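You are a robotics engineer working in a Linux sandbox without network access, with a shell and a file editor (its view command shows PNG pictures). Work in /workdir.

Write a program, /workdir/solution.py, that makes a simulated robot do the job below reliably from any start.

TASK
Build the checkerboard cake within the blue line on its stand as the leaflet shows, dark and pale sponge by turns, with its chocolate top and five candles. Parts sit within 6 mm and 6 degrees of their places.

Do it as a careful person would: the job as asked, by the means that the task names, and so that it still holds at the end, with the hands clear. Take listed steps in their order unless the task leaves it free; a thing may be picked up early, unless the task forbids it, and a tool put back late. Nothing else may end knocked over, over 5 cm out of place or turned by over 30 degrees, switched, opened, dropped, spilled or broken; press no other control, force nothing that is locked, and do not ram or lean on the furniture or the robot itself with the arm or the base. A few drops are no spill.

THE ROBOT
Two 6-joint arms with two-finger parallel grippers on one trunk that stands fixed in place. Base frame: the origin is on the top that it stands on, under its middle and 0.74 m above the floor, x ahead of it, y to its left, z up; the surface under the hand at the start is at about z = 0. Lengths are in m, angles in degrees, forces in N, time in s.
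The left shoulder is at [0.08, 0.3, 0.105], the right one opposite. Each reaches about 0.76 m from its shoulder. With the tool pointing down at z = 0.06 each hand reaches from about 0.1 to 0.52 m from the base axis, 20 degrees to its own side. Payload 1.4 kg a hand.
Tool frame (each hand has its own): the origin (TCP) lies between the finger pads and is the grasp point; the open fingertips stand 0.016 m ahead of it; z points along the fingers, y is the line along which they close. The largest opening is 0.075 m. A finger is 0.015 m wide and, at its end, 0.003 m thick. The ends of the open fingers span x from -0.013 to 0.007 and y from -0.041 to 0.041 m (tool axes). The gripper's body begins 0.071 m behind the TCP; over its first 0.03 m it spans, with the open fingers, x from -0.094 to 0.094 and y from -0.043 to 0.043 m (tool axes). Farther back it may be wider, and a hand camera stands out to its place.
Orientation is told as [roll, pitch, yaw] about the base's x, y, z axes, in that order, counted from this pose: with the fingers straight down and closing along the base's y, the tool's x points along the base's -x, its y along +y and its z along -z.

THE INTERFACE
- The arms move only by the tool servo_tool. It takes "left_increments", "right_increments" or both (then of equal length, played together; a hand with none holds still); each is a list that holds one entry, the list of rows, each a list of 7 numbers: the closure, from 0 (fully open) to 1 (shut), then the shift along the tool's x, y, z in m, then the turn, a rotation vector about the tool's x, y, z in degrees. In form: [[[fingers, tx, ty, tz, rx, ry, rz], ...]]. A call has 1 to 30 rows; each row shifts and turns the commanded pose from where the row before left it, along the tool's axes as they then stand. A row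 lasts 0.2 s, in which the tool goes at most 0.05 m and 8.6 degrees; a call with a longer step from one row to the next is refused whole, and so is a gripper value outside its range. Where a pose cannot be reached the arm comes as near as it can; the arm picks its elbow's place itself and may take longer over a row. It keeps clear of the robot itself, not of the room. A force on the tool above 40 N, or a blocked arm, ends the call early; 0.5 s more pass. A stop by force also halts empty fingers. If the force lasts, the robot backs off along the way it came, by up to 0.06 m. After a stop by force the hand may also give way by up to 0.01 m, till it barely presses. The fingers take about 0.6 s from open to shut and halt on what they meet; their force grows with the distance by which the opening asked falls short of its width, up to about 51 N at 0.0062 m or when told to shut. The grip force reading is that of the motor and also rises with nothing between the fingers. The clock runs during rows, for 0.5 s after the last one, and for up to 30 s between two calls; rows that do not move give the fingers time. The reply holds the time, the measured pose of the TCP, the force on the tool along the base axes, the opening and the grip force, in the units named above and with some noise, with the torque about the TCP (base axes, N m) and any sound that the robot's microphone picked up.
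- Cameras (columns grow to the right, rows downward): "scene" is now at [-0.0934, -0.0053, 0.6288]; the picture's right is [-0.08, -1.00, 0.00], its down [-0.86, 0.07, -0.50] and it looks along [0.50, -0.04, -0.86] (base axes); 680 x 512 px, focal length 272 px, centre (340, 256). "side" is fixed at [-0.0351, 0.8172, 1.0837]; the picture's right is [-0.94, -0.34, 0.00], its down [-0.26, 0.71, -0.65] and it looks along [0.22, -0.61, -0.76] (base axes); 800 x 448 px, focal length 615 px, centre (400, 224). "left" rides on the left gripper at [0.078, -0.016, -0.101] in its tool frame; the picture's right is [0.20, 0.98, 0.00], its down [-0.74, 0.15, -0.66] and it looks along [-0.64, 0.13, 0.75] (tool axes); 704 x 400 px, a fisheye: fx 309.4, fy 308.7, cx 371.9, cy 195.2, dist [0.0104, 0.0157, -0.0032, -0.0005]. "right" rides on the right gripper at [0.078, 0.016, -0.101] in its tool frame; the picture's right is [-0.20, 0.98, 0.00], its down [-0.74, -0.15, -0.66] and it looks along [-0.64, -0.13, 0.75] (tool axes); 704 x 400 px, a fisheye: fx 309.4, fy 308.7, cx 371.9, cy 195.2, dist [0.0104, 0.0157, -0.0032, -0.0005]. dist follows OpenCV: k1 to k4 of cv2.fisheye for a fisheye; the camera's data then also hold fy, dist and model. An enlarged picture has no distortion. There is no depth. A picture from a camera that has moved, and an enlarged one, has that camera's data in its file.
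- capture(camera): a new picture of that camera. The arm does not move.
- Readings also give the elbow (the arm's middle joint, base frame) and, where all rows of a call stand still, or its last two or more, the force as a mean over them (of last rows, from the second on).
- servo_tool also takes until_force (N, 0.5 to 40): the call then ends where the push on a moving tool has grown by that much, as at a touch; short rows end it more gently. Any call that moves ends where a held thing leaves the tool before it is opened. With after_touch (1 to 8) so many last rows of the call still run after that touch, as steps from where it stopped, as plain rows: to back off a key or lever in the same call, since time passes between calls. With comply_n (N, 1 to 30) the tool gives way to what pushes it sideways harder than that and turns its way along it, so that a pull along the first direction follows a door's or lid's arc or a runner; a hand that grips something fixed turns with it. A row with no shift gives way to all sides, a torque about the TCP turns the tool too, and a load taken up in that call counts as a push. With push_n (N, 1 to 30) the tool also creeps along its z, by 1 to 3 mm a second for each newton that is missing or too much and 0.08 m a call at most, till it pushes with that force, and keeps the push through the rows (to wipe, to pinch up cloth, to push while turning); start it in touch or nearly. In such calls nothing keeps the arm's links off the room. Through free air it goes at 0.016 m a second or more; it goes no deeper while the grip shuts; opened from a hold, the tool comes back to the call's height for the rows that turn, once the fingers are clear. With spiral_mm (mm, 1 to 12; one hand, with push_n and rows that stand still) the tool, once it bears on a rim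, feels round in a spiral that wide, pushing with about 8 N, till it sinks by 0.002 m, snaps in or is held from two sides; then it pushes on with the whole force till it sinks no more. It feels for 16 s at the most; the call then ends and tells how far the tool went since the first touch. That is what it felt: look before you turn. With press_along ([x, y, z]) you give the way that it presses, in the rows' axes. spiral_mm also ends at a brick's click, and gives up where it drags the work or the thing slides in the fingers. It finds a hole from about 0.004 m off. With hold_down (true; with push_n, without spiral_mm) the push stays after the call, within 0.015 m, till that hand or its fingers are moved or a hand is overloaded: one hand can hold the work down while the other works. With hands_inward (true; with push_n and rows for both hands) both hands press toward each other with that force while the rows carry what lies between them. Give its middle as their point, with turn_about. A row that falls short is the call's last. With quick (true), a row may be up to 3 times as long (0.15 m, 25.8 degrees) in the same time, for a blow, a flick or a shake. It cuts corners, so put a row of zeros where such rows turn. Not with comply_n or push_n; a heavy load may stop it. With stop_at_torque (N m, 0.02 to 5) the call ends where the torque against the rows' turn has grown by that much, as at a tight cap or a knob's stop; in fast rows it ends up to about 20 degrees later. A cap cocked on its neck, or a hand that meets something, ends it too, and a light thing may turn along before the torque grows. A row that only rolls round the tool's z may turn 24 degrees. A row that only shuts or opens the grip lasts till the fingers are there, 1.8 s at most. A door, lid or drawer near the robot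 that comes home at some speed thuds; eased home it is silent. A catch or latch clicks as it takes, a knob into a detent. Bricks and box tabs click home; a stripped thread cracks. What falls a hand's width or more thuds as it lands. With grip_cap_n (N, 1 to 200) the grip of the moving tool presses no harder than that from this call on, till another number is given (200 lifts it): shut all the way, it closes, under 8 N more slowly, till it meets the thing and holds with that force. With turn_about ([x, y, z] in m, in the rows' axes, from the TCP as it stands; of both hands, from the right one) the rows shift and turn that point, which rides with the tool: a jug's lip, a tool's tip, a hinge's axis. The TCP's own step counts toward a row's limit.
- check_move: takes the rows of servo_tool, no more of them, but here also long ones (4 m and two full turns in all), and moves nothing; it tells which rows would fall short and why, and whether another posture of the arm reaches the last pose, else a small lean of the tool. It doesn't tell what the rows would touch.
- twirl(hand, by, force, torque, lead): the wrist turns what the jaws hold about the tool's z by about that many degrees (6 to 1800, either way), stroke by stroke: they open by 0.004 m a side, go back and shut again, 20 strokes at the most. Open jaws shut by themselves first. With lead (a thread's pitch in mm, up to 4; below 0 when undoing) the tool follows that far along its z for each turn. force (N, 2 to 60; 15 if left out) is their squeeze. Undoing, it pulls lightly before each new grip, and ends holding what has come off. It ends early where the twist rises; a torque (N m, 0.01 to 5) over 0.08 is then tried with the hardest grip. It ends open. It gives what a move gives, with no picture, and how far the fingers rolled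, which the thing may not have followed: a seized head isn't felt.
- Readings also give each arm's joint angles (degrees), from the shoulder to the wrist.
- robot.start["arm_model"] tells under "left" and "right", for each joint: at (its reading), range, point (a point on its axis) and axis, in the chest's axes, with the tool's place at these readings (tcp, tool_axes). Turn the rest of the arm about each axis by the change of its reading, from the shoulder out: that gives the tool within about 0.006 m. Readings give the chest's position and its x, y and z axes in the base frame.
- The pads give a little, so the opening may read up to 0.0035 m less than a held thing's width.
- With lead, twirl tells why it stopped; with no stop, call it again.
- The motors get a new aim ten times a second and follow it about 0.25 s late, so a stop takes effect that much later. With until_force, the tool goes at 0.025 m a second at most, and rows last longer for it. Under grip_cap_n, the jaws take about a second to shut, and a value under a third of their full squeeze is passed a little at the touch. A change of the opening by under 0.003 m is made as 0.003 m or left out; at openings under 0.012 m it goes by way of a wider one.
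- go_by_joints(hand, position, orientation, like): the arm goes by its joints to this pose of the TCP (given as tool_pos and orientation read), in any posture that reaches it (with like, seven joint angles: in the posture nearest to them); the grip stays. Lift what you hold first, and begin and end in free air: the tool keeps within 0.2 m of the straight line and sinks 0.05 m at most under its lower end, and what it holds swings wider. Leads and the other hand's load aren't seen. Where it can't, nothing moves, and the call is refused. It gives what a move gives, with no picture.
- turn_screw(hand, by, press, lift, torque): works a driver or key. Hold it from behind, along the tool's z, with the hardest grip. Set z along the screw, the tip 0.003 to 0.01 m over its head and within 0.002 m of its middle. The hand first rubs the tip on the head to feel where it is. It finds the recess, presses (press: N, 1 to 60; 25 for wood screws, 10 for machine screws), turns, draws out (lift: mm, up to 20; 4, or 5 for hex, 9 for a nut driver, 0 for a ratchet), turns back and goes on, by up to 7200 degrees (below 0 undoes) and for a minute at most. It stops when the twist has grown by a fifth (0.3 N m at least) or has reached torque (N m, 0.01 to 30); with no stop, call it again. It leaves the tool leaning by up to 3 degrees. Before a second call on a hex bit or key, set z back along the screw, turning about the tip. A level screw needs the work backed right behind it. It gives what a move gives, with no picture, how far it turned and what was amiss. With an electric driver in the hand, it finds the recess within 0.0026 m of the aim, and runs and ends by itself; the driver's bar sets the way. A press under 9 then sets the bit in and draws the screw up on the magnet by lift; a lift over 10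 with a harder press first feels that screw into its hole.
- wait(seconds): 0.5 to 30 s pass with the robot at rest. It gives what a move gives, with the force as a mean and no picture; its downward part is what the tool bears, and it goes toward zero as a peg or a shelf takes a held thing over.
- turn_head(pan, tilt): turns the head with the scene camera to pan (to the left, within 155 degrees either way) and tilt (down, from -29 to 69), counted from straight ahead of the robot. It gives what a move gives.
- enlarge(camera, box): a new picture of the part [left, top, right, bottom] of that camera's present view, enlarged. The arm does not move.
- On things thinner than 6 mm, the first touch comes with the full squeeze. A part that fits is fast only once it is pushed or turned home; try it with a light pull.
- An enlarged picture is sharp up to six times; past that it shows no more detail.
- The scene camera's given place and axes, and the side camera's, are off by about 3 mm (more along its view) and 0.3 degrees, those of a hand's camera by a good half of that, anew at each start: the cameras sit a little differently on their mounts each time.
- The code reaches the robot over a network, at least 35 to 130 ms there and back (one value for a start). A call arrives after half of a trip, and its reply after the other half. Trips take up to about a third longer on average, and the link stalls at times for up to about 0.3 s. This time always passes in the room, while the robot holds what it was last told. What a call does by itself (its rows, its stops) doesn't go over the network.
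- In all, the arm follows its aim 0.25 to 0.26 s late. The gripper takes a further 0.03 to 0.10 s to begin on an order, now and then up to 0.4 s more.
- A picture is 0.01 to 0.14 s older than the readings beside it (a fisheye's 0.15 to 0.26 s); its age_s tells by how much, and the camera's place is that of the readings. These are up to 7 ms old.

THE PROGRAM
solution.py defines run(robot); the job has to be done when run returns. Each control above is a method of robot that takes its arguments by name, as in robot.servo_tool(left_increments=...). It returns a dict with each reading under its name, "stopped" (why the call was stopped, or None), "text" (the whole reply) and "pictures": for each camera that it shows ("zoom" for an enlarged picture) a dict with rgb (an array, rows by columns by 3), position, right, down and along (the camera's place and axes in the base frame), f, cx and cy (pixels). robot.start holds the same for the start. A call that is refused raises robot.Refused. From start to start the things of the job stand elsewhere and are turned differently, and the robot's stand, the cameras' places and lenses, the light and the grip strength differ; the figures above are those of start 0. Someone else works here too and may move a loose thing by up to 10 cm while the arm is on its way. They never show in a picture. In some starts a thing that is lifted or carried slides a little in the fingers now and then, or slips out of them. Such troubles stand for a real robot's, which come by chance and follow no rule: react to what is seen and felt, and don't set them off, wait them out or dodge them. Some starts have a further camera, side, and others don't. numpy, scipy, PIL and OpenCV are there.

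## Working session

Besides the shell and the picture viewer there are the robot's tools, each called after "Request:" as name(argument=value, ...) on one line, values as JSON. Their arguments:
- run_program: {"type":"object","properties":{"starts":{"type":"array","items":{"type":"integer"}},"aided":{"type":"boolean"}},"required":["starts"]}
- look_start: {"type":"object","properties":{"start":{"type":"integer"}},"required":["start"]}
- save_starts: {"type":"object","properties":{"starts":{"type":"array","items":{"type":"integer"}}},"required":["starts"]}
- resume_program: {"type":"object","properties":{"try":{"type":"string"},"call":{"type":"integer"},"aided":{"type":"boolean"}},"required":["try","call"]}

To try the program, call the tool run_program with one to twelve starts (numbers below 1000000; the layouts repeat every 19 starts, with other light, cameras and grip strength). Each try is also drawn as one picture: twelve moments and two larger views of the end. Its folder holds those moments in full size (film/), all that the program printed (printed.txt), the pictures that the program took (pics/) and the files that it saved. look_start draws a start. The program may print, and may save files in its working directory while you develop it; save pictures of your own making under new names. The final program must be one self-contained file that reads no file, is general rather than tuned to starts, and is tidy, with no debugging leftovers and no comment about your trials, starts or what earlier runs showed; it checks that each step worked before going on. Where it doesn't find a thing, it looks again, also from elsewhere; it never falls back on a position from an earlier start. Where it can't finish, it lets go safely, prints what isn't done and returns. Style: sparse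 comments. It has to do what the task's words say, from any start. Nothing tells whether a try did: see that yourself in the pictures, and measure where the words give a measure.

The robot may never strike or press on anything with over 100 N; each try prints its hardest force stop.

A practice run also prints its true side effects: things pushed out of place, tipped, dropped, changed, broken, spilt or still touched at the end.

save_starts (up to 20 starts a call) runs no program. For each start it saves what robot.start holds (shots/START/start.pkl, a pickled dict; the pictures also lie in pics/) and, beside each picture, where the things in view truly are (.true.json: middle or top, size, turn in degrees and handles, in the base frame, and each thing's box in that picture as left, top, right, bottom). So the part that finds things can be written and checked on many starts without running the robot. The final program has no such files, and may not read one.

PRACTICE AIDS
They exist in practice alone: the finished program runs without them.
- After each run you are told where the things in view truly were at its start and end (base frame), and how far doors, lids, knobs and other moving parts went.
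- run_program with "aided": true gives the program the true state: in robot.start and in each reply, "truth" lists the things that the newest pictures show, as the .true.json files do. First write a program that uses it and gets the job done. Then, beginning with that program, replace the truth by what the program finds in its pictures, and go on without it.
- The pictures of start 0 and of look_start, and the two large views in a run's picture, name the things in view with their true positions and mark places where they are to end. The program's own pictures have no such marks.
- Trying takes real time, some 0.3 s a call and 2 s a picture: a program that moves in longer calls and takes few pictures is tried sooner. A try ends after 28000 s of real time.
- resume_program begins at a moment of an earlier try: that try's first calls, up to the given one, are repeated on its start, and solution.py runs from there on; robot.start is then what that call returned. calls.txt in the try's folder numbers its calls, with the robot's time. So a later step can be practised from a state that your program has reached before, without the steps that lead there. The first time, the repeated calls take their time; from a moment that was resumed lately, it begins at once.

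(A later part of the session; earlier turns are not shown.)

```bash
cd /workdir; cat src/d_table.py src/z_run.py; cat src/a_geom.py
```

```text
# ---------------------------------------------------------------- the table

LAYERS = [[('large', a), ('small', b), ('round', a)] for a, b in (('dark', 'pale'), ('pale', 'dark'), ('dark', 'pale'))]
PARTS = [*LAYERS[0], *LAYERS[1], *LAYERS[2], ('top', 'dark')] + [('candle', None)] * 5


class Table:
    """Keeps the map of the table and moves the arms over it."""

    def __init__(self, robot):
        self.robot = robot
        self.arms = [Arm(robot, side) for side in ('right', 'left')]
        self.head = robot.start['pictures']['scene']
        self.gain = white_balance(View(self.head), 0.)
        self.cake = [Thing('stand', None, Pose([0.42, -0.15, PLATE_Z]))]
        self.fixed = [Thing('post', None, Pose(p)) for p in (0 * UP, *(arm.foot for arm in self.arms))]
        self.loose, self.stray = [], None
        # The board is laid out around the place where the stand is first seen, and reaches as far as the parts lie.
        self.home, self.ends = None, []

    @property
    def stand(self):
        return self.cake[0]

    def others(self, *skip):
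        return [thing for thing in self.loose + self.cake if thing not in skip]

    def room(self, points, *skip):
        """The least distance of these points from the board, the leaflet and all things but the skipped ones."""
        x, _, z = points.T
        middle = (self.home or self.stand.pose).p[0]
        gaps = [z.min(), np.hypot(np.maximum(middle - 0.21 - x, 0), np.maximum(z - BOARD_Z, 0)).min(),
                (middle + np.minimum(0.13 + 0.55 * z, 0.2) - x).min()]
        for thing in self.others(*skip) + self.fixed:
            near = points[norm(points[:, :2] - thing.pose.p[:2]) < thing.radius + 0.08]
            gaps += [thing.gap(near).min()] if len(near) else []
        return min(gaps)

    def travel(self, arm, goal, margin=0.02):
        """Takes the hand to these joint angles, over whatever lies between."""
        points = arm.points(arm.width)
        if arm.held:
            points = np.vstack([points, arm.held.hull()])
        low = min(arm.tool(q).p[2] for q in (arm.aim, goal))
        best = None
        for level in np.arange(low, 0.32, 0.015):
            ends = [arm.raised(q, level) for q in (arm.aim, goal)]
            count = int(abs(ends[1] - ends[0]).max() / 2) + 2
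            gap = min(self.room(arm.tool(q).at(points)) for q in np.linspace(*ends, count))
            if best is None or gap > best[0]:
                best = gap, ends
            if gap >= margin + 0.015 * bool(arm.held):
                break
        arm.play(arm.steps([*best[1], goal], 0.02 if arm.held else 0.035))

    def park(self, arm, swing=40., reach=0.27):
        """Holds the hand high, turned outward by `swing` degrees."""
        swing *= np.sign(arm.foot[1])
        pose = Pose(arm.foot, turn(UP * np.radians(swing))) * Pose([reach, 0, 0.23], attitude(0, 38))
        goal = arm.solve(pose, -2)
        if abs(goal - arm.aim).max() > 6:
            self.travel(arm, goal, 0.04 if self.home else 0.15)

    def scene(self, centre, span):
        """An enlarged picture from the head of the place within `span` of `centre`."""
        ray = centre - self.head['position']
        self.robot.turn_head(pan=float(heading(ray)), tilt=float(min(angle(ray, ray * [1, 1, 0]), 68)))
        half = min(self.head['f'] * span / norm(ray), 330)
        cx, cy = self.head['cx'], self.head['cy']
        box = [int(v) for v in (cx - half, cy - 0.75 * half, cx + half, cy + 0.75 * half)]
        view = View(self.robot.enlarge(camera='scene', box=box)['pictures']['zoom'], self.gain)
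        view.cover([block for arm in self.arms for block in arm.blocks()])
        return view

    def missing(self):
        wanted = PARTS[len(self.cake) - 1:]
        for thing in self.loose:
            wanted.remove((thing.kind, thing.tone))
        return wanted

    def inspect(self, arm, point, twist=0.):
        """A picture of this point from the hand, held well above it."""
        ray = (point - arm.foot) * [1, 1, 0]
        height = max(0.16, max(thing.hull()[:, 2].max() for thing in self.cake) + 0.07)
        for reach in np.arange(np.clip(norm(ray) - 0.035, 0.28, 0.45), 0.2, -0.02):
            for lean in range(16, 50, 4):
                goal = arm.solve(Pose(arm.foot + unit(ray) * reach + height * UP, attitude(heading(ray) + twist, lean)))
                if goal is not None:
                    self.travel(arm, goal, 0.035)
                    return arm.look()[0]
        raise Trouble(f'the {arm.side} hand cannot get a view')

    def fit_cake(self, views, place, hiding=(), shift=0.005):
        """Fits the outside of the cake, thought to stand level at this place, to the pictures."""
        level, from_hand = Pose(place) * self.stand.pose.inverse(), views[0].dist is not None
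        outer, inner = [], list(hiding)
        for thing in self.cake:
            fitted = thing.kind in ('stand', 'large') or thing.kind == 'top' and from_hand
            (outer if fitted else inner).append(thing.put(level * thing.pose))
        return Fit(views, outer, inner, shift, 0.7)

    def move_cake(self, pose, first=0):
        """Records a new pose for one part of the cake, which takes the later ones along."""
        motion = pose * self.cake[first].pose.inverse()
        for thing in self.cake[first:]:
            thing.pose = motion * thing.pose

    def close_up(self):
        return self.scene(self.stand.pose.p + 0.055 * UP, 0.155)

    def sight_cake(self, aside=0., quality=0.4, count=80):
        """One look for the stand from the head. Gives the picture and the stand's pose, or None."""
        centre = np.array([0.38, self.stand.pose.p[1] + aside, PLATE_Z])
        view = self.scene(centre, 0.28)
        places = [self.stand.pose.p] + [p for _, p in candidates(view, 'stand', None, centre, 0.25, PLATE_Z, 3)]
        fit = max((self.fit_cake([view], place, shift=0.015) for place in places),
                  key=lambda fit: fit.quality * (fit.count > count))
        note('  stand', fit.quality, fit.count, fit.pose.p * 1e3, miss(fit.things[0]))  #dev
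        return view, levelled(fit.pose, view.eye, PLATE_Z) if fit.quality > quality and fit.count > count else None

    def find_cake(self):
        """Finds the stand, and what is on it, moving the arms out of the line of sight if need be."""
        for swing in (40, 0, -30):
            for arm in self.arms:
                self.park(arm, swing)
            for aside in (0, 0.3, -0.3, 0.6):
                view, pose = self.sight_cake(aside)
                if pose:
                    self.move_cake(pose)
                    self.gain, self.home = white_balance(view, pose.p[1]), self.home or pose
                    return
        raise Trouble('the stand is nowhere to be seen')

    def scan(self, centre):
        """The loose parts in one picture from the head, as (score, thing)."""
        view = self.scene(centre, 0.28)
        view.cover([thing.hull() for thing in self.cake + [self.stray] if thing])
        found = []
        for kind, tone in set(PARTS[len(self.cake) - 1:]):
            if kind == 'candle':
                for score, thing in upright_candles(view, centre, 0.25, RACK_Z):
                    fit = fit_part([view], thing, self.cake, 0.002, 1.)
                    note('  candle?', thing.pose.p * 1e3, score, fit.quality, fit.count)  #dev
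                    found += [(100 * score, thing)] * bool(fit.quality > 0.4 and fit.count > 20)
                continue
            for fit in detect(view, kind, tone, centre, 0.25, [BOARD_Z], self.cake):
                pose = fit.pose
                if angle(pose.axis, UP) < 5:
                    pose = levelled(pose, view.eye, BOARD_Z if pose.p[0] > self.home.p[0] - 0.232 else 0.)
                if self.room(pose.p[None] + 0.03 * UP) > 0 and abs(fit.pose.p[2] - 0.015) < 0.035:
                    found.append((fit.quality * fit.count * (2 if kind == 'round' else 1), fit.things[0].put(pose)))
        return found

    def survey(self):
        """Maps the loose parts anew, moving the arms out of the line of sight till all have been seen well."""
        self.loose, found = [], [(1e4, self.stray)] * bool(self.stray)
        for arm in self.arms:
            self.park(arm)
        rounds = [(None, 0, 0, y) for y in (0, 0.3, -0.3)]
        rounds += [(arm, *place, np.sign(arm.foot[1]) * 0.3) for arm in self.arms for place in ((-50, 0.42), (0, 0.27))]
        for index, (arm, swing, reach, y) in enumerate(rounds):
            if arm:
                self.park(arm, swing, reach)
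            self.loose = []
            found += self.scan(np.array([0.32, self.stand.pose.p[1] + y, 0.02]))
            weakest = 1000
            for score, thing in sorted(found, key=lambda f: -f[0]):
                apart = all(norm((thing.pose.p - other.pose.p)[:2]) > 0.7 * max(thing.radius + other.radius, 0.03)
                            for other in self.loose)
                if apart and (thing.kind, thing.tone) in self.missing():
                    self.loose.append(thing)
                    weakest = min(weakest, score)
            note('survey', index, len(self.missing()), weakest)  #dev
            if not self.missing() and weakest > 60:
                break
        for arm in self.arms:
            self.park(arm)
        self.ends = self.ends or sorted(thing.pose.p[1] for thing in self.others())
        self.fixed += [Thing('holder', None, thing.pose) for thing in self.loose if thing.kind == 'candle'
                       and all(norm(thing.pose.p - other.pose.p) > 0.01 for other in self.fixed)]
        for t in self.loose: note(' ', t, t.pose.p * 1e3, angle(t.pose.axis, UP), miss(t))  #dev

    def calibrate(self, arm):
        """Compares what the hand's camera sees of the larger things with the map, from several poses."""
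        marks = [self.stand] + [thing for thing in self.loose if thing.kind != 'candle' and thing.pose.axis[2] > 0.9999]
        large = sorted((mark for mark in marks if mark.radius > 0.06), key=lambda m: norm(m.pose.p - arm.foot))
        views = []
        for mark, twist in [(mark, twist) for mark in large[:3] for twist in (-25, 25)]:
            view = self.inspect(arm, mark.pose.p, twist)
            views.append(view)
            span = 0.025 if len(arm.sightings) > 3 else 0.06
            for thing in marks:
                if angle(thing.pose.p - view.eye, view.pose.axis) < 40:
                    feet = thing.pose.p[2] + np.array([0, -0.25, 0.25]) * span
                    fits = detect(view, thing.kind, thing.tone, thing.pose.p, span, feet, self.others(thing), 1)
                    if fits and fits[0].quality > 0.6 and fits[0].count > 50:
                        seen = view.pose.inverse() * fits[0].pose
                        arm.sightings.append((arm.q, seen, thing.pose.p, 0.006 + 3 * fits[0].spread[3:5].max()))
                        note('  learn', thing, fits[0].quality, fits[0].count, (fits[0].pose.p - thing.pose.p) * 1e3, np.degrees(fits[0].pose.axis[:2]))  #dev
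            arm.learn()
        arm.find_tips(views)
        arm.learn()
        note('calibrated', arm.side, arm.error * np.repeat([1, 1e3], [6, 3]))  #dev
        if len(arm.sightings) < 3:
            arm.sightings = []
            raise Trouble(f'the {arm.side} hand camera does not find the parts')
def run(robot):
    baker, rounds = Baker(robot), []
    while len(rounds) < 30 and rounds.count(len(baker.cake)) < 7:
        try:
            baker.take_stock()
            if baker.done:
                print('The cake is finished.' if baker.top_offset < 0.006 else 'Not done: the top has slid off centre.')
                return
            while not baker.done:
                baker.add()
        except (Trouble, robot.Refused) as trouble:
            print(f'Setback: {trouble}.')
        rounds.append(len(baker.cake))
    try:
        baker.free_hands()
        for arm in baker.arms:
            baker.park(arm)
    except (Trouble, robot.Refused) as trouble:
        print(f'The hands could not be cleared: {trouble}.')
    print('Not done:', ', '.join(str(Thing(*part, None)) for part in PARTS[len(baker.cake) - 1:]) or 'the last check')
"""Builds the checkerboard cake: three sponge layers, the chocolate top and five candles.

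The head camera maps the table. Every grasp and every placement is then measured in the hand camera by fitting
the parts' known shapes to their edges, because the arms' readings are too coarse for the fits between the parts.
"""
from collections import namedtuple
from contextlib import suppress

import cv2
import numpy as np
from scipy.ndimage import gaussian_filter1d, maximum_filter
from scipy.optimize import least_squares
from scipy.spatial.transform import Rotation

UP = np.array([0., 0., 1.])
DOWN = np.diag([-1., 1., -1.])
BOARD_Z, RACK_Z, PLATE_Z = 0.014, 0.019, 0.054
LAYER, BEVEL = 0.026, 0.002
SPONGE = {'large': (0.0487, 0.072), 'small': (0.0245, 0.0474), 'round': (0., 0.0234)}
LINE_R, PLATE_R = 0.0767, 0.096
DISC_R, DISC_H, KNOB_R, KNOB_H = 0.073, 0.005, 0.019, 0.023
HOLE_R, HOLE_H, HOLE_DEPTH = 0.00433, 0.0208, 0.0158
HOLES = np.array([[0.0541 * np.cos(a), 0.0541 * np.sin(a), HOLE_H] for a in np.arange(5) * 0.4 * np.pi])
CANDLE_R, CANDLE_L, SOCKET = 0.00392, 0.07, 0.018
STRIPE, BLUE_SHARE = 0.0152, 0.6

# Upright tubes (x, y, inner radius, outer radius, foot, top) that make up each thing.
TUBES = {kind: [(0, 0, r, R, BEVEL, LAYER - BEVEL), (0, 0, r and r + BEVEL, R - BEVEL, 0, LAYER)]
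         for kind, (r, R) in SPONGE.items()}
TUBES['stand'] = [(0, 0, 0, PLATE_R, BOARD_Z - PLATE_Z, 0)]
TUBES['top'] = [(0, 0, 0, DISC_R, 0, DISC_H), (0, 0, 0, KNOB_R, 0, KNOB_H), (0, 0, 0, 0.008, 0, KNOB_H + 0.004)]
TUBES['top'] += [(x, y, 0, r, 0, h) for x, y, _ in HOLES for r, h in ((0.013, 0.013), (0.008, HOLE_H))]
TUBES['candle'] = [(0, 0, 0, CANDLE_R, 0, CANDLE_L - 0.001), (0, 0, 0, 0.0005, 0, CANDLE_L + 0.007)]
TUBES['hole'] = [(0, 0, HOLE_R, HOLE_R + 0.001, 0, HOLE_DEPTH)]
TUBES['post'] = [(0, 0, 0, 0.045, 0, 0.15)]
TUBES['holder'] = [(0, 0, 0, 0.025, BOARD_Z - RACK_Z, 0.015)]
NOUNS = {'large': 'large ring', 'small': 'small ring'}


class Trouble(Exception):
    """A step did not work."""


def norm(v):
    return np.linalg.norm(v, axis=-1)


def unit(v):
    return v / np.maximum(norm(v), 1e-12)[..., None]


def ramp(x, lo, hi):
    return np.clip((x - lo) / (hi - lo), 0, 1)


def wrap(degrees, period=360):
    return (degrees + period / 2) % period - period / 2


def turn(v):
    return Rotation.from_rotvec(v).as_matrix()


def turn_vector(R):
    return Rotation.from_matrix(R).as_rotvec()


def angle(a, b):
    return np.degrees(np.arctan2(norm(np.cross(a, b)), np.dot(a, b)))


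def align(a, b):
    """The smallest rotation that takes direction a to direction b."""
    return turn(unit(np.cross(a, b)) * np.radians(angle(a, b)))


def heading(v):
    return np.degrees(np.arctan2(v[1], v[0]))


def attitude(yaw, lean):
    """Tool axes, with the fingers leaning away from the hand's camera."""
    return Rotation.from_euler('yz', [-lean, yaw], degrees=True).as_matrix() @ DOWN


class Pose:
    def __init__(self, p, R=np.eye(3)):
        self.p, self.R = np.array(p, float), np.array(R, float)

    def __mul__(self, other):
        return Pose(self.at(other.p), self.R @ other.R)

    @property
    def axis(self):
        return self.R[:, 2]

    def at(self, points):
        return self.p + np.asarray(points) @ self.R.T

    def local(self, points):
        return (np.asarray(points) - self.p) @ np.linalg.inv(self.R).T

    def inverse(self):
        return Pose(self.local(0 * UP), np.linalg.inv(self.R))

    def shifted(self, step):
        return Pose(self.p + step, self.R)

    def spun(self, degrees):
        return Pose(self.p, self.R @ turn(UP * np.radians(degrees)))

    def towards(self, other, share):
        return Pose(self.p + share * (other.p - self.p), self.R @ turn(share * turn_vector(self.R.T @ other.R)))


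class Thing:
    """A part, with the pose of the middle of its foot (for the stand: of its plate)."""

    def __init__(self, kind, tone, pose):
        self.kind, self.tone, self.pose = kind, tone, pose

    def __str__(self):
        return f'{self.tone} {NOUNS.get(self.kind, self.kind)}' if self.tone else self.kind

    def put(self, pose):
        return Thing(self.kind, self.tone, pose)

    @property
    def radius(self):
        return TUBES[self.kind][0][3]

    def gap(self, points):
        """Distance of each point from the thing."""
        P = self.pose.local(points)
        x, y, r, R, z0, z1 = np.array(TUBES[self.kind]).T
        rho = np.hypot(P[..., :1] - x, P[..., 1:2] - y)
        side = np.maximum(rho - R, np.where(r > 0, r - rho, -1))
        along = np.maximum(P[..., 2:] - z1, z0 - P[..., 2:])
        return (np.hypot(np.maximum(side, 0), np.maximum(along, 0)) + np.minimum(np.maximum(side, along), 0)).min(-1)

    def entry(self, eye, points, slack=0.0004):
        """Where the line from the eye through each point enters the thing: 1 is at the point, infinity is never."""
        o = self.pose.local(eye)
        dx, dy, dz = (self.pose.local(points) - o).T[..., None] + 1e-9
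        x, y, r, R, z0, z1 = np.array(TUBES[self.kind]).T
        a, b = (z0 + slack - o[2]) / dz, (z1 - slack - o[2]) / dz
        flat = dx ** 2 + dy ** 2
        middle = ((x - o[0]) * dx + (y - o[1]) * dy) / flat
        miss = (o[0] + middle * dx - x) ** 2 + (o[1] + middle * dy - y) ** 2
        inner, outer = (np.sqrt(np.maximum(radius ** 2 - miss, 0) / flat) for radius in (r + slack * (r > 0), R - slack))
        start, end = np.maximum(np.minimum(a, b), middle - outer), np.minimum(np.maximum(a, b), middle + outer)
        start = np.where(abs(start - middle) < inner, middle + inner, start)
        return np.where((start < end) & (end > 0), start, np.inf).min(1)

    def hull(self):
        a = np.linspace(0, 2 * np.pi, 8 if self.kind == 'candle' else 32, endpoint=False)
        _, _, _, R, z0, z1 = TUBES[self.kind][0]
        return self.pose.at(np.vstack([np.c_[R * np.cos(a), R * np.sin(a), z + 0 * a] for z in (z0, z1)]))
```

```bash
cd /workdir; cat dev/lib.py; cat dev/t3.py; cat dev/t45.py; cat dev/hooks.py; cat build.py
```

```text
import glob, json, pickle, sys
exec("\n".join(open(f).read() for f in sorted(glob.glob("/workdir/src/[a-y]_*.py"))+["/workdir/dev/hooks.py"]))
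np.set_printoptions(precision=2,suppress=True,linewidth=200)
from mont import mont
def loadpic(f):
    if isinstance(f, tuple): f = glob.glob(f'/workdir/runs/{f[0]:03d}*/pics/{f[1]:03d}_*.png')[0]
    d = json.load(open(f[:-4] + '.json')); d['rgb'] = cv2.imread(f)[..., ::-1].copy(); return d
def draw(view, things, others=(), im=None, k=1):
    if im is None:
        im = view.rgb[..., ::-1].copy(); im[view.free == 0] = im[view.free == 0] // 2 + np.uint8([40, 0, 0])
        im = cv2.resize(im, None, fx=k, fy=k, interpolation=cv2.INTER_CUBIC)
    d = match(view, things, others, 0.001)
    uv = view.project(d[:, :3]); e = ((uv - d[:, 3:5]) * d[:, 5:7]).sum(1)
    for u, c, r in zip(uv, d[:, 7], e):
        cv2.circle(im, tuple(np.int32(np.round(((u + .5) * k - .5) * 16))), 14, (0, 255, 0) if c > .5 and abs(r) < 1 else (0, 0, 255), -1, cv2.LINE_AA, 4)
    return im
NAMES={'birthday candle':('candle',None),'cake stand':('stand',None),'chocolate cake top':('top','dark'),'chocolate sponge round':('round','dark'),'vanilla sponge round':('round','pale'),'large chocolate sponge ring':('large','dark'),'large vanilla sponge ring':('large','pale'),'small chocolate sponge ring':('small','dark'),'small vanilla sponge ring':('small','pale')}
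def truth(s):
    th={}
    for f in glob.glob(f'/workdir/shots/{s}/pics/*.true.json'):
        for t in json.load(open(f))['things']: th[(t['name'],tuple(t['centre']))]=t
    return list(th.values())
class Fake:
    Refused=Exception
    def __init__(s,n): s.start=pickle.load(open(f'/workdir/shots/{n%19}/start.pkl','rb'))
def load(d):
    out = []
    with open(rundir(d) + '/log.pkl', 'rb') as f:
        while True:
            try: out.append(pickle.load(f))
            except EOFError: return out
def rundir(d): return sorted(glob.glob(f'/workdir/runs/{d}') or glob.glob(f'/workdir/runs/{d}*'))[0]
def pics(d): return sorted(glob.glob(rundir(d)+'/pics/*.png'),key=lambda f:(int(f.split('/')[-1].split('_')[0]),f))
def states(run):
    return [(e[0], e[2]['state']) for e in load(run) if e[1] == 'note:state']
from lib import *
import time
def world(s):
    b=Baker(Fake(s)); b.cake=[]
    for t in truth(s):
        k,tone=NAMES[t['name']]; p=np.r_[t['centre'][:2],t['centre'][2]-{'stand': -.02, 'top': .012, 'candle': .035}.get(k, .013)]
        (b.cake if k=='stand' else b.loose).append(Thing(k,tone,Pose(p,turn(np.array([0,-np.radians(t['tilt']),0])))))
    b.home=b.stand.pose; b.ends=sorted(t.pose.p[1] for t in b.others()); b.fixed+=[Thing("holder",None,t.pose) for t in b.loose if t.kind=="candle"]
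    return b
if __name__=='__main__':
  for s in map(int,sys.argv[1:]):
    b=world(s); out=[]; t0=time.time()
    while len(b.cake)<16 and len(out)<20:
        kind,tone=PARTS[len(b.cake)-1]
        g=b.goal(); goal=g.shifted(max(STOPS[kind][-1],0)*UP)
        cost,plan,spot=min((b.route(t,goal) for t in b.loose if (t.kind,t.tone)==(kind,tone)),key=lambda r:r[0]); thing=plan.thing
        if plan.arm: plan.arm.sightings=[1]; out.append('%s%s%.1f/%.0f%s'%(kind[0],plan.arm.side[0].upper(),cost,angle(plan.grip.axis,-UP),' RELAY'*bool(spot)))
        else: out.append(kind+' NONE')
        if spot: thing.pose=spot; continue
        b.loose.remove(thing); b.cake.append(thing.put(g))
        if kind=='top': b.holes=np.argsort(-norm(g.at(HOLES)-b.arms[0].foot))
    print(s,' '.join(out),'%.0fs'%(time.time()-t0),flush=True)
from t3 import *
for s in (1,13):
    b=world(s); arm=b.arms[0]; arm.sightings=[1]
    t=[t for t in b.loose if str(t)=='dark small ring'][0]
    print(s,t.pose.p*1e3,angle(t.pose.axis,UP), arm.foot)
    for grip,c in list(b.grips('small'))[:7:2]:
        points=arm.points(.03); points = points[(norm(grip.at(points)[:, :2]) > t.radius) | (grip.at(points)[:, 2] > LAYER)]
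        for spin in SPINS:
            tool=t.pose.spun(spin)*grip; J=[arm.solve(tool,3),arm.solve(tool.shifted(.04*t.pose.axis),1.5)]
            if J[0] is None or J[1] is None or min(map(arm.leeway,J))<0: continue
            X=tool.at(points); g=[(o.gap(X).min(),str(o),points[o.gap(X).argmin()]) for o in b.others(t)+b.fixed]; g=min(g,key=lambda x:x[0])
            print(round(c,1),spin,J[0].round(),[round(arm.leeway(q)*1e3) for q in J],round(b.room(X,t)*1e3),round(g[0]*1e3),g[1],g[2]*1e3, round(abs(wrap(heading(tool.axis - tool.R[:, 0]) - heading(t.pose.p - arm.foot)))))
import pickle, time
np.set_printoptions(precision=1, suppress=True, linewidth=200)
class Log:
    me = None
    def __init__(s, robot):
        s._r = robot; s.Refused = robot.Refused; s.start = robot.start; s.n = 0; s.pic = 0; s.truth = robot.start.get('truth'); Log.me = s
        s._f = open('log.pkl', 'wb'); s._t = open('notes.txt', 'w'); s._put('start', {}, robot.start); s.t0 = time.time()
    def _put(s, name, kw, r):
        q = {k: v for k, v in r.items() if k not in ('pictures', 'text')}
        q['pictures'] = {c: {k: v for k, v in p.items() if k != 'rgb'} for c, p in r.get('pictures', {}).items()}
        s.pic += len(q['pictures']); s.last = {**getattr(s, '__dict__').get('last', {}), **r}
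        if r.get('truth'): s.truth = r['truth']
        still = name == 'servo_tool' and not any(any(row[1:]) for k, v in kw.items() if 'incr' in k for row in v[0])
        if r.get('stopped') and not still or 'sound' in r.get('text', '').lower() or 'hear' in r.get('text', '').lower():
            q['text'] = r.get('text'); note('TEXT', r.get('stopped'), [l for l in r['text'].splitlines() if 'sound' in l.lower() or 'hear' in l.lower()])
        pickle.dump((s.n, name, kw, q), s._f); s._f.flush()
    def __getattr__(s, name):
        def call(**kw):
            s.n += 1
            r = getattr(s._r, name)(**kw)
            s._put(name, kw, r)
            return r
        return call
def note(*a):
    s = Log.me
    if s: print(f'c{s.n} p{s.pic}' + (f' [{time.time() - s.t0:.0f}s cpu {time.process_time():.0f}]' if a[0] in ('PLAN', 'END') else ''), *[round(float(x), 2) if isinstance(x, (float, np.floating)) else x for x in a], file=s._t, flush=True)
def keep(tag, **kw):
    s = Log.me
    if s: pickle.dump((s.n, 'note:' + tag, dict(kw, pic=s.pic), {}), s._f); s._f.flush()
NAMES={'birthday candle':('candle',None),'cake stand':('stand',None),'chocolate cake top':('top','dark'),'chocolate sponge round':('round','dark'),'vanilla sponge round':('round','pale'),'large chocolate sponge ring':('large','dark'),'large vanilla sponge ring':('large','pale'),'small chocolate sponge ring':('small','dark'),'small vanilla sponge ring':('small','pale')}
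def true_of(t):
    s = Log.me
    if not s or not s.truth: return None
    T = s.truth['things'] if isinstance(s.truth, dict) else s.truth
    T = [x for x in T if NAMES.get(x['name']) == (t.kind, t.tone)]
    mid = t.pose.at([0, 0, {'stand': -.02, 'top': .012, 'candle': .035}.get(t.kind, .013)])
    return (min(T, key=lambda x: norm(x['centre'] - mid)), mid) if T else None
def miss(t):
    r = true_of(t)
    return '' if r is None else f"| true {np.array(r[0]['centre']) * 1e3} t{r[0].get('tilt')} miss {(r[1] - r[0]['centre']) * 1e3}"
def true_rel(t, b):
    ref = b.cake[10] if t.kind == 'candle' else b.cake[-1] if t.kind in ('small', 'round') else b.stand
    if not true_of(t) or not true_of(ref): return ''
    if t.kind != 'candle':
        return f"| true rel {(np.array(true_of(t)[0]['centre']) - true_of(ref)[0]['centre']) * 1e3 - [0, 0, (ref is b.stand) * (33 + 26 * ((len(b.cake) - 1) // 3) - (t.kind == 'top') * 1.5)]} t{true_of(t)[0]['tilt']}"
    top = true_of(b.cake[10])[0]; c = np.array(true_of(t)[0]['centre']) - [0, 0, .035]
    holes = np.array(top['centre']) + (HOLES * [1, 1, 0]) @ turn(UP * np.radians(wrap(top['yaw'] + 90, 72))).T + [0, 0, -.0118 + .005]
    return f'| true rel {(c - holes[norm(c - holes).argmin()]) * 1e3}'
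import zlib
def pack(t): return (t.kind, t.tone, t.pose.p, t.pose.R)
def keep_fit(fit, views, things, others, shift, tilt, reaches, jaws, squash):
    if Log.me and len(reaches) < 7:
        keep('fit', views=[(v.number, v.gain, v.pose.p, v.pose.R, zlib.compress(v.free.tobytes(), 1)) for v in views], things=[pack(t) for t in things], others=[pack(t) for t in others], shift=shift, tilt=tilt, reaches=reaches, jaws=jaws and (jaws.p, jaws.R), squash=squash)
def freeze(b):
    def conv(o):
        if isinstance(o, (Pose, Thing, Arm)): return {'__c': type(o).__name__, **{k: conv(v) for k, v in vars(o).items() if k != 'robot'}}
        if isinstance(o, (list, tuple)): return type(o)(conv(v) for v in o)
        if isinstance(o, dict): return {k: conv(v) for k, v in o.items() if k != 'rgb'}
        return o
    keep('state', state={k: conv(v) for k, v in vars(b).items() if k != 'robot'})
def thaw(state, robot):
    def conv(o):
        if isinstance(o, dict) and '__c' in o:
            x = object.__new__(globals()[o['__c']]); vars(x).update({k: conv(v) for k, v in o.items() if k != '__c'})
            if o['__c'] == 'Arm': x.robot = robot
            return x
        if isinstance(o, (list, tuple)): return type(o)(conv(v) for v in o)
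        if isinstance(o, dict): return {k: conv(v) for k, v in o.items()}
        return o
    b = object.__new__(Baker); vars(b).update(conv(state)); b.robot = robot
    return b
def guarded(f):
    def run(robot):
        import traceback
        try: f(robot)
        except Exception as e:
            note('CRASH', traceback.format_exc()); print('CRASH', repr(e)[:150], traceback.extract_tb(e.__traceback__)[-1].lineno)
    return run
RESUME = None
def begin(robot):
    import base64
    b = thaw(pickle.loads(base64.b64decode(RESUME)), robot) if RESUME else Baker(robot)
    for a in b.arms: vars(a).setdefault('bias', np.zeros(3))
    if 'home' not in vars(b): b.home = Pose([b.middle, b.stand.pose.p[1], PLATE_Z])
    vars(b).setdefault('tries', 0); vars(b).setdefault('stray', None)
    if b.stray: b.stray = min(b.loose, key=lambda t: norm(t.pose.p - b.stray.pose.p))
    return b
import glob, sys, re, os
parts = [open(f).read().strip('\n') for f in sorted(glob.glob('/workdir/src/[a-y]_*.py'))]
mode = sys.argv[1] if len(sys.argv) > 1 else 'final'
if mode == 'final':
    text = '\n\n\n'.join(parts + [open('/workdir/src/z_run.py').read().strip('\n')]) + '\n'
    text = ''.join(l for l in text.splitlines(True) if not l.rstrip().endswith('#dev'))
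else:
    text = '\n\n\n'.join(parts + [open('/workdir/dev/hooks.py').read(), open(f'/workdir/dev/{mode}.py').read()])
    if len(sys.argv) > 2:
        import pickle, base64
        f = open(glob.glob(f'/workdir/runs/{sys.argv[2]}*/log.pkl')[0], 'rb'); states = []
        try:
            while True:
                e = pickle.load(f)
                if e[1] == 'note:state': states.append((e[0], e[2]['state']))
        except EOFError: pass
        print([(n, len(s['cake']) - 1) for n, s in states])
        text += f'RESUME = {base64.b64encode(pickle.dumps(dict(states)[int(sys.argv[3])]))!r}\n'
text = text.replace('__MOST__', os.environ.get('MOST', '8')).replace('__UNTIL__', os.environ.get('UNTIL', '99'))
open('/workdir/solution.py', 'w').write(text)
compile(text, 'solution.py', 'exec'); print(mode, text.count('\n'), 'lines')
```

```bash
cd /workdir; cat dev/x_grip.py; cat dev/x_full.py; cat dev/sub.py; cat dev/brief.sh dev/n.sh; cp -r src bak/src_2050
```

```text
@guarded
def run(robot):
    b = Baker(robot)
    b.take_stock()
    for arm in b.arms: b.calibrate(arm); b.park(arm)
    rounds = sorted((t for t in b.loose if t.kind == 'round'), key=lambda t: t.pose.p[0])
    larges = sorted((t for t in b.loose if t.kind == 'large'), key=lambda t: t.pose.p[0] + t.pose.p[1])
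    clock = [0]
    def jaw(width, cap, n=4):
        t = clock[0]
        r = robot.servo_tool(**{arm.side + '_increments': [[[float(1 - width / OPEN), 0, 0, 0, 0, 0, 0]] * n]}, grip_cap_n=cap)
        clock[0] = r['clock']
        return r[arm.side + '_width'] * 1e3, r[arm.side + '_grip_force'], r['clock'] - t
    out = {}
    for thing, (wide, cap, count) in zip(rounds + larges, [(0.055, 3.5, 70), (0.055, 2.5, 70), (0.066, 3.5, 50), (0.043, 9., 50), (0.032, 9., 50), (0.032, 7., 50)]):
        plan = b.plan(thing, thing.pose); arm = plan.arm
        b.reach_for(arm, thing, plan.grip)
        name = f'{thing} {wide} {cap}'; out[name] = []
        for k in range(count):
            jaw(wide, 200., 5)
            out[name].append([jaw(0., cap), jaw(0., cap, 3)])
        jaw(wide, 200.); arm.closure = 1 - wide / OPEN; b.back_off(arm); b.park(arm)
        pickle.dump(out, open('grip.pkl', 'wb'))
MOST, UNTIL = int('__MOST__'), int('__UNTIL__')
@guarded
def run(robot):
    robot = Log(robot)
    b = begin(robot); last = []
    for k in range(14):
        try:
            if k or not RESUME: b.take_stock()
            if b.done:
                print('finished', round(b.top_offset * 1e3, 1)); note('END'); return
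            while not b.done:
                if len(b.cake) > UNTIL: print('until'); return
                freeze(b); b.add()
        except (Trouble, robot.Refused) as e:
            note('TROUBLE', e); print(len(b.cake) - 1, str(e)[:100])
            last.append((len(b.cake), str(e)))
            if last[-3:] == [last[-1]] * 3 or len(last) >= MOST: break
    print('gave up')
def sub(p,*pairs):
    p='/workdir/src/'+p if '/' not in p else p
    s=open(p).read()
    for a,b in zip(pairs[::2],pairs[1::2]):
        assert s.count(a)==1,(p,s.count(a),a); s=s.replace(a,b)
    open(p,'w').write(s)
def between(p,a,b,new):
    p='/workdir/src/'+p
    s=open(p).read(); i=s.index(a); j=s.index(b,i+1) if b else len(s)
    open(p,'w').write(s[:i]+new+s[j:])
#!/bin/bash
# brief.sh RUN : one line per part
for d in /workdir/runs/$1*; do echo "== $d"; sed -E 's/ +/ /g; s/\[ /[/g; s/ \]/]/g' $d/notes.txt | awk '/ error /{n++; next} / down /{ if(n) printf " E%d", n; n=0; $1=$2=$3=""; printf "%s", substr($0,3); next} / seat /{ $1=$2=""; sub(/\] \[[^]]*\] \| /,"] "); sub(/miss.*/,""); printf "%s", $0; next} /slid\?/{printf " slid?"; next} /PLAN/{ if(n) printf " E%d",n; n=0; sub(/PLAN /,""); sub(/ lean.*/,""); printf "\n%s", $0} /TROUBLE|CRASH/{ if(n) printf " E%d",n; n=0; printf "\n  %s", substr($0,1,110)} END{print ""}' | cut -c1-${2:-260}; done
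#!/bin/bash
# n.sh RUN FROMCALL TOCALL [regex] [width]
sed -E 's/ +/ /g; s/\[ /[/g; s/ \]/]/g; s/np.float64//g' /workdir/runs/$1*/notes.txt | awk -v a=$2 -v b=$3 '{n=substr($1,2)+0} n>=a && n<=b' | grep -E "${4:-.}" | grep -v " off " | cut -c1-${5:-190}
```

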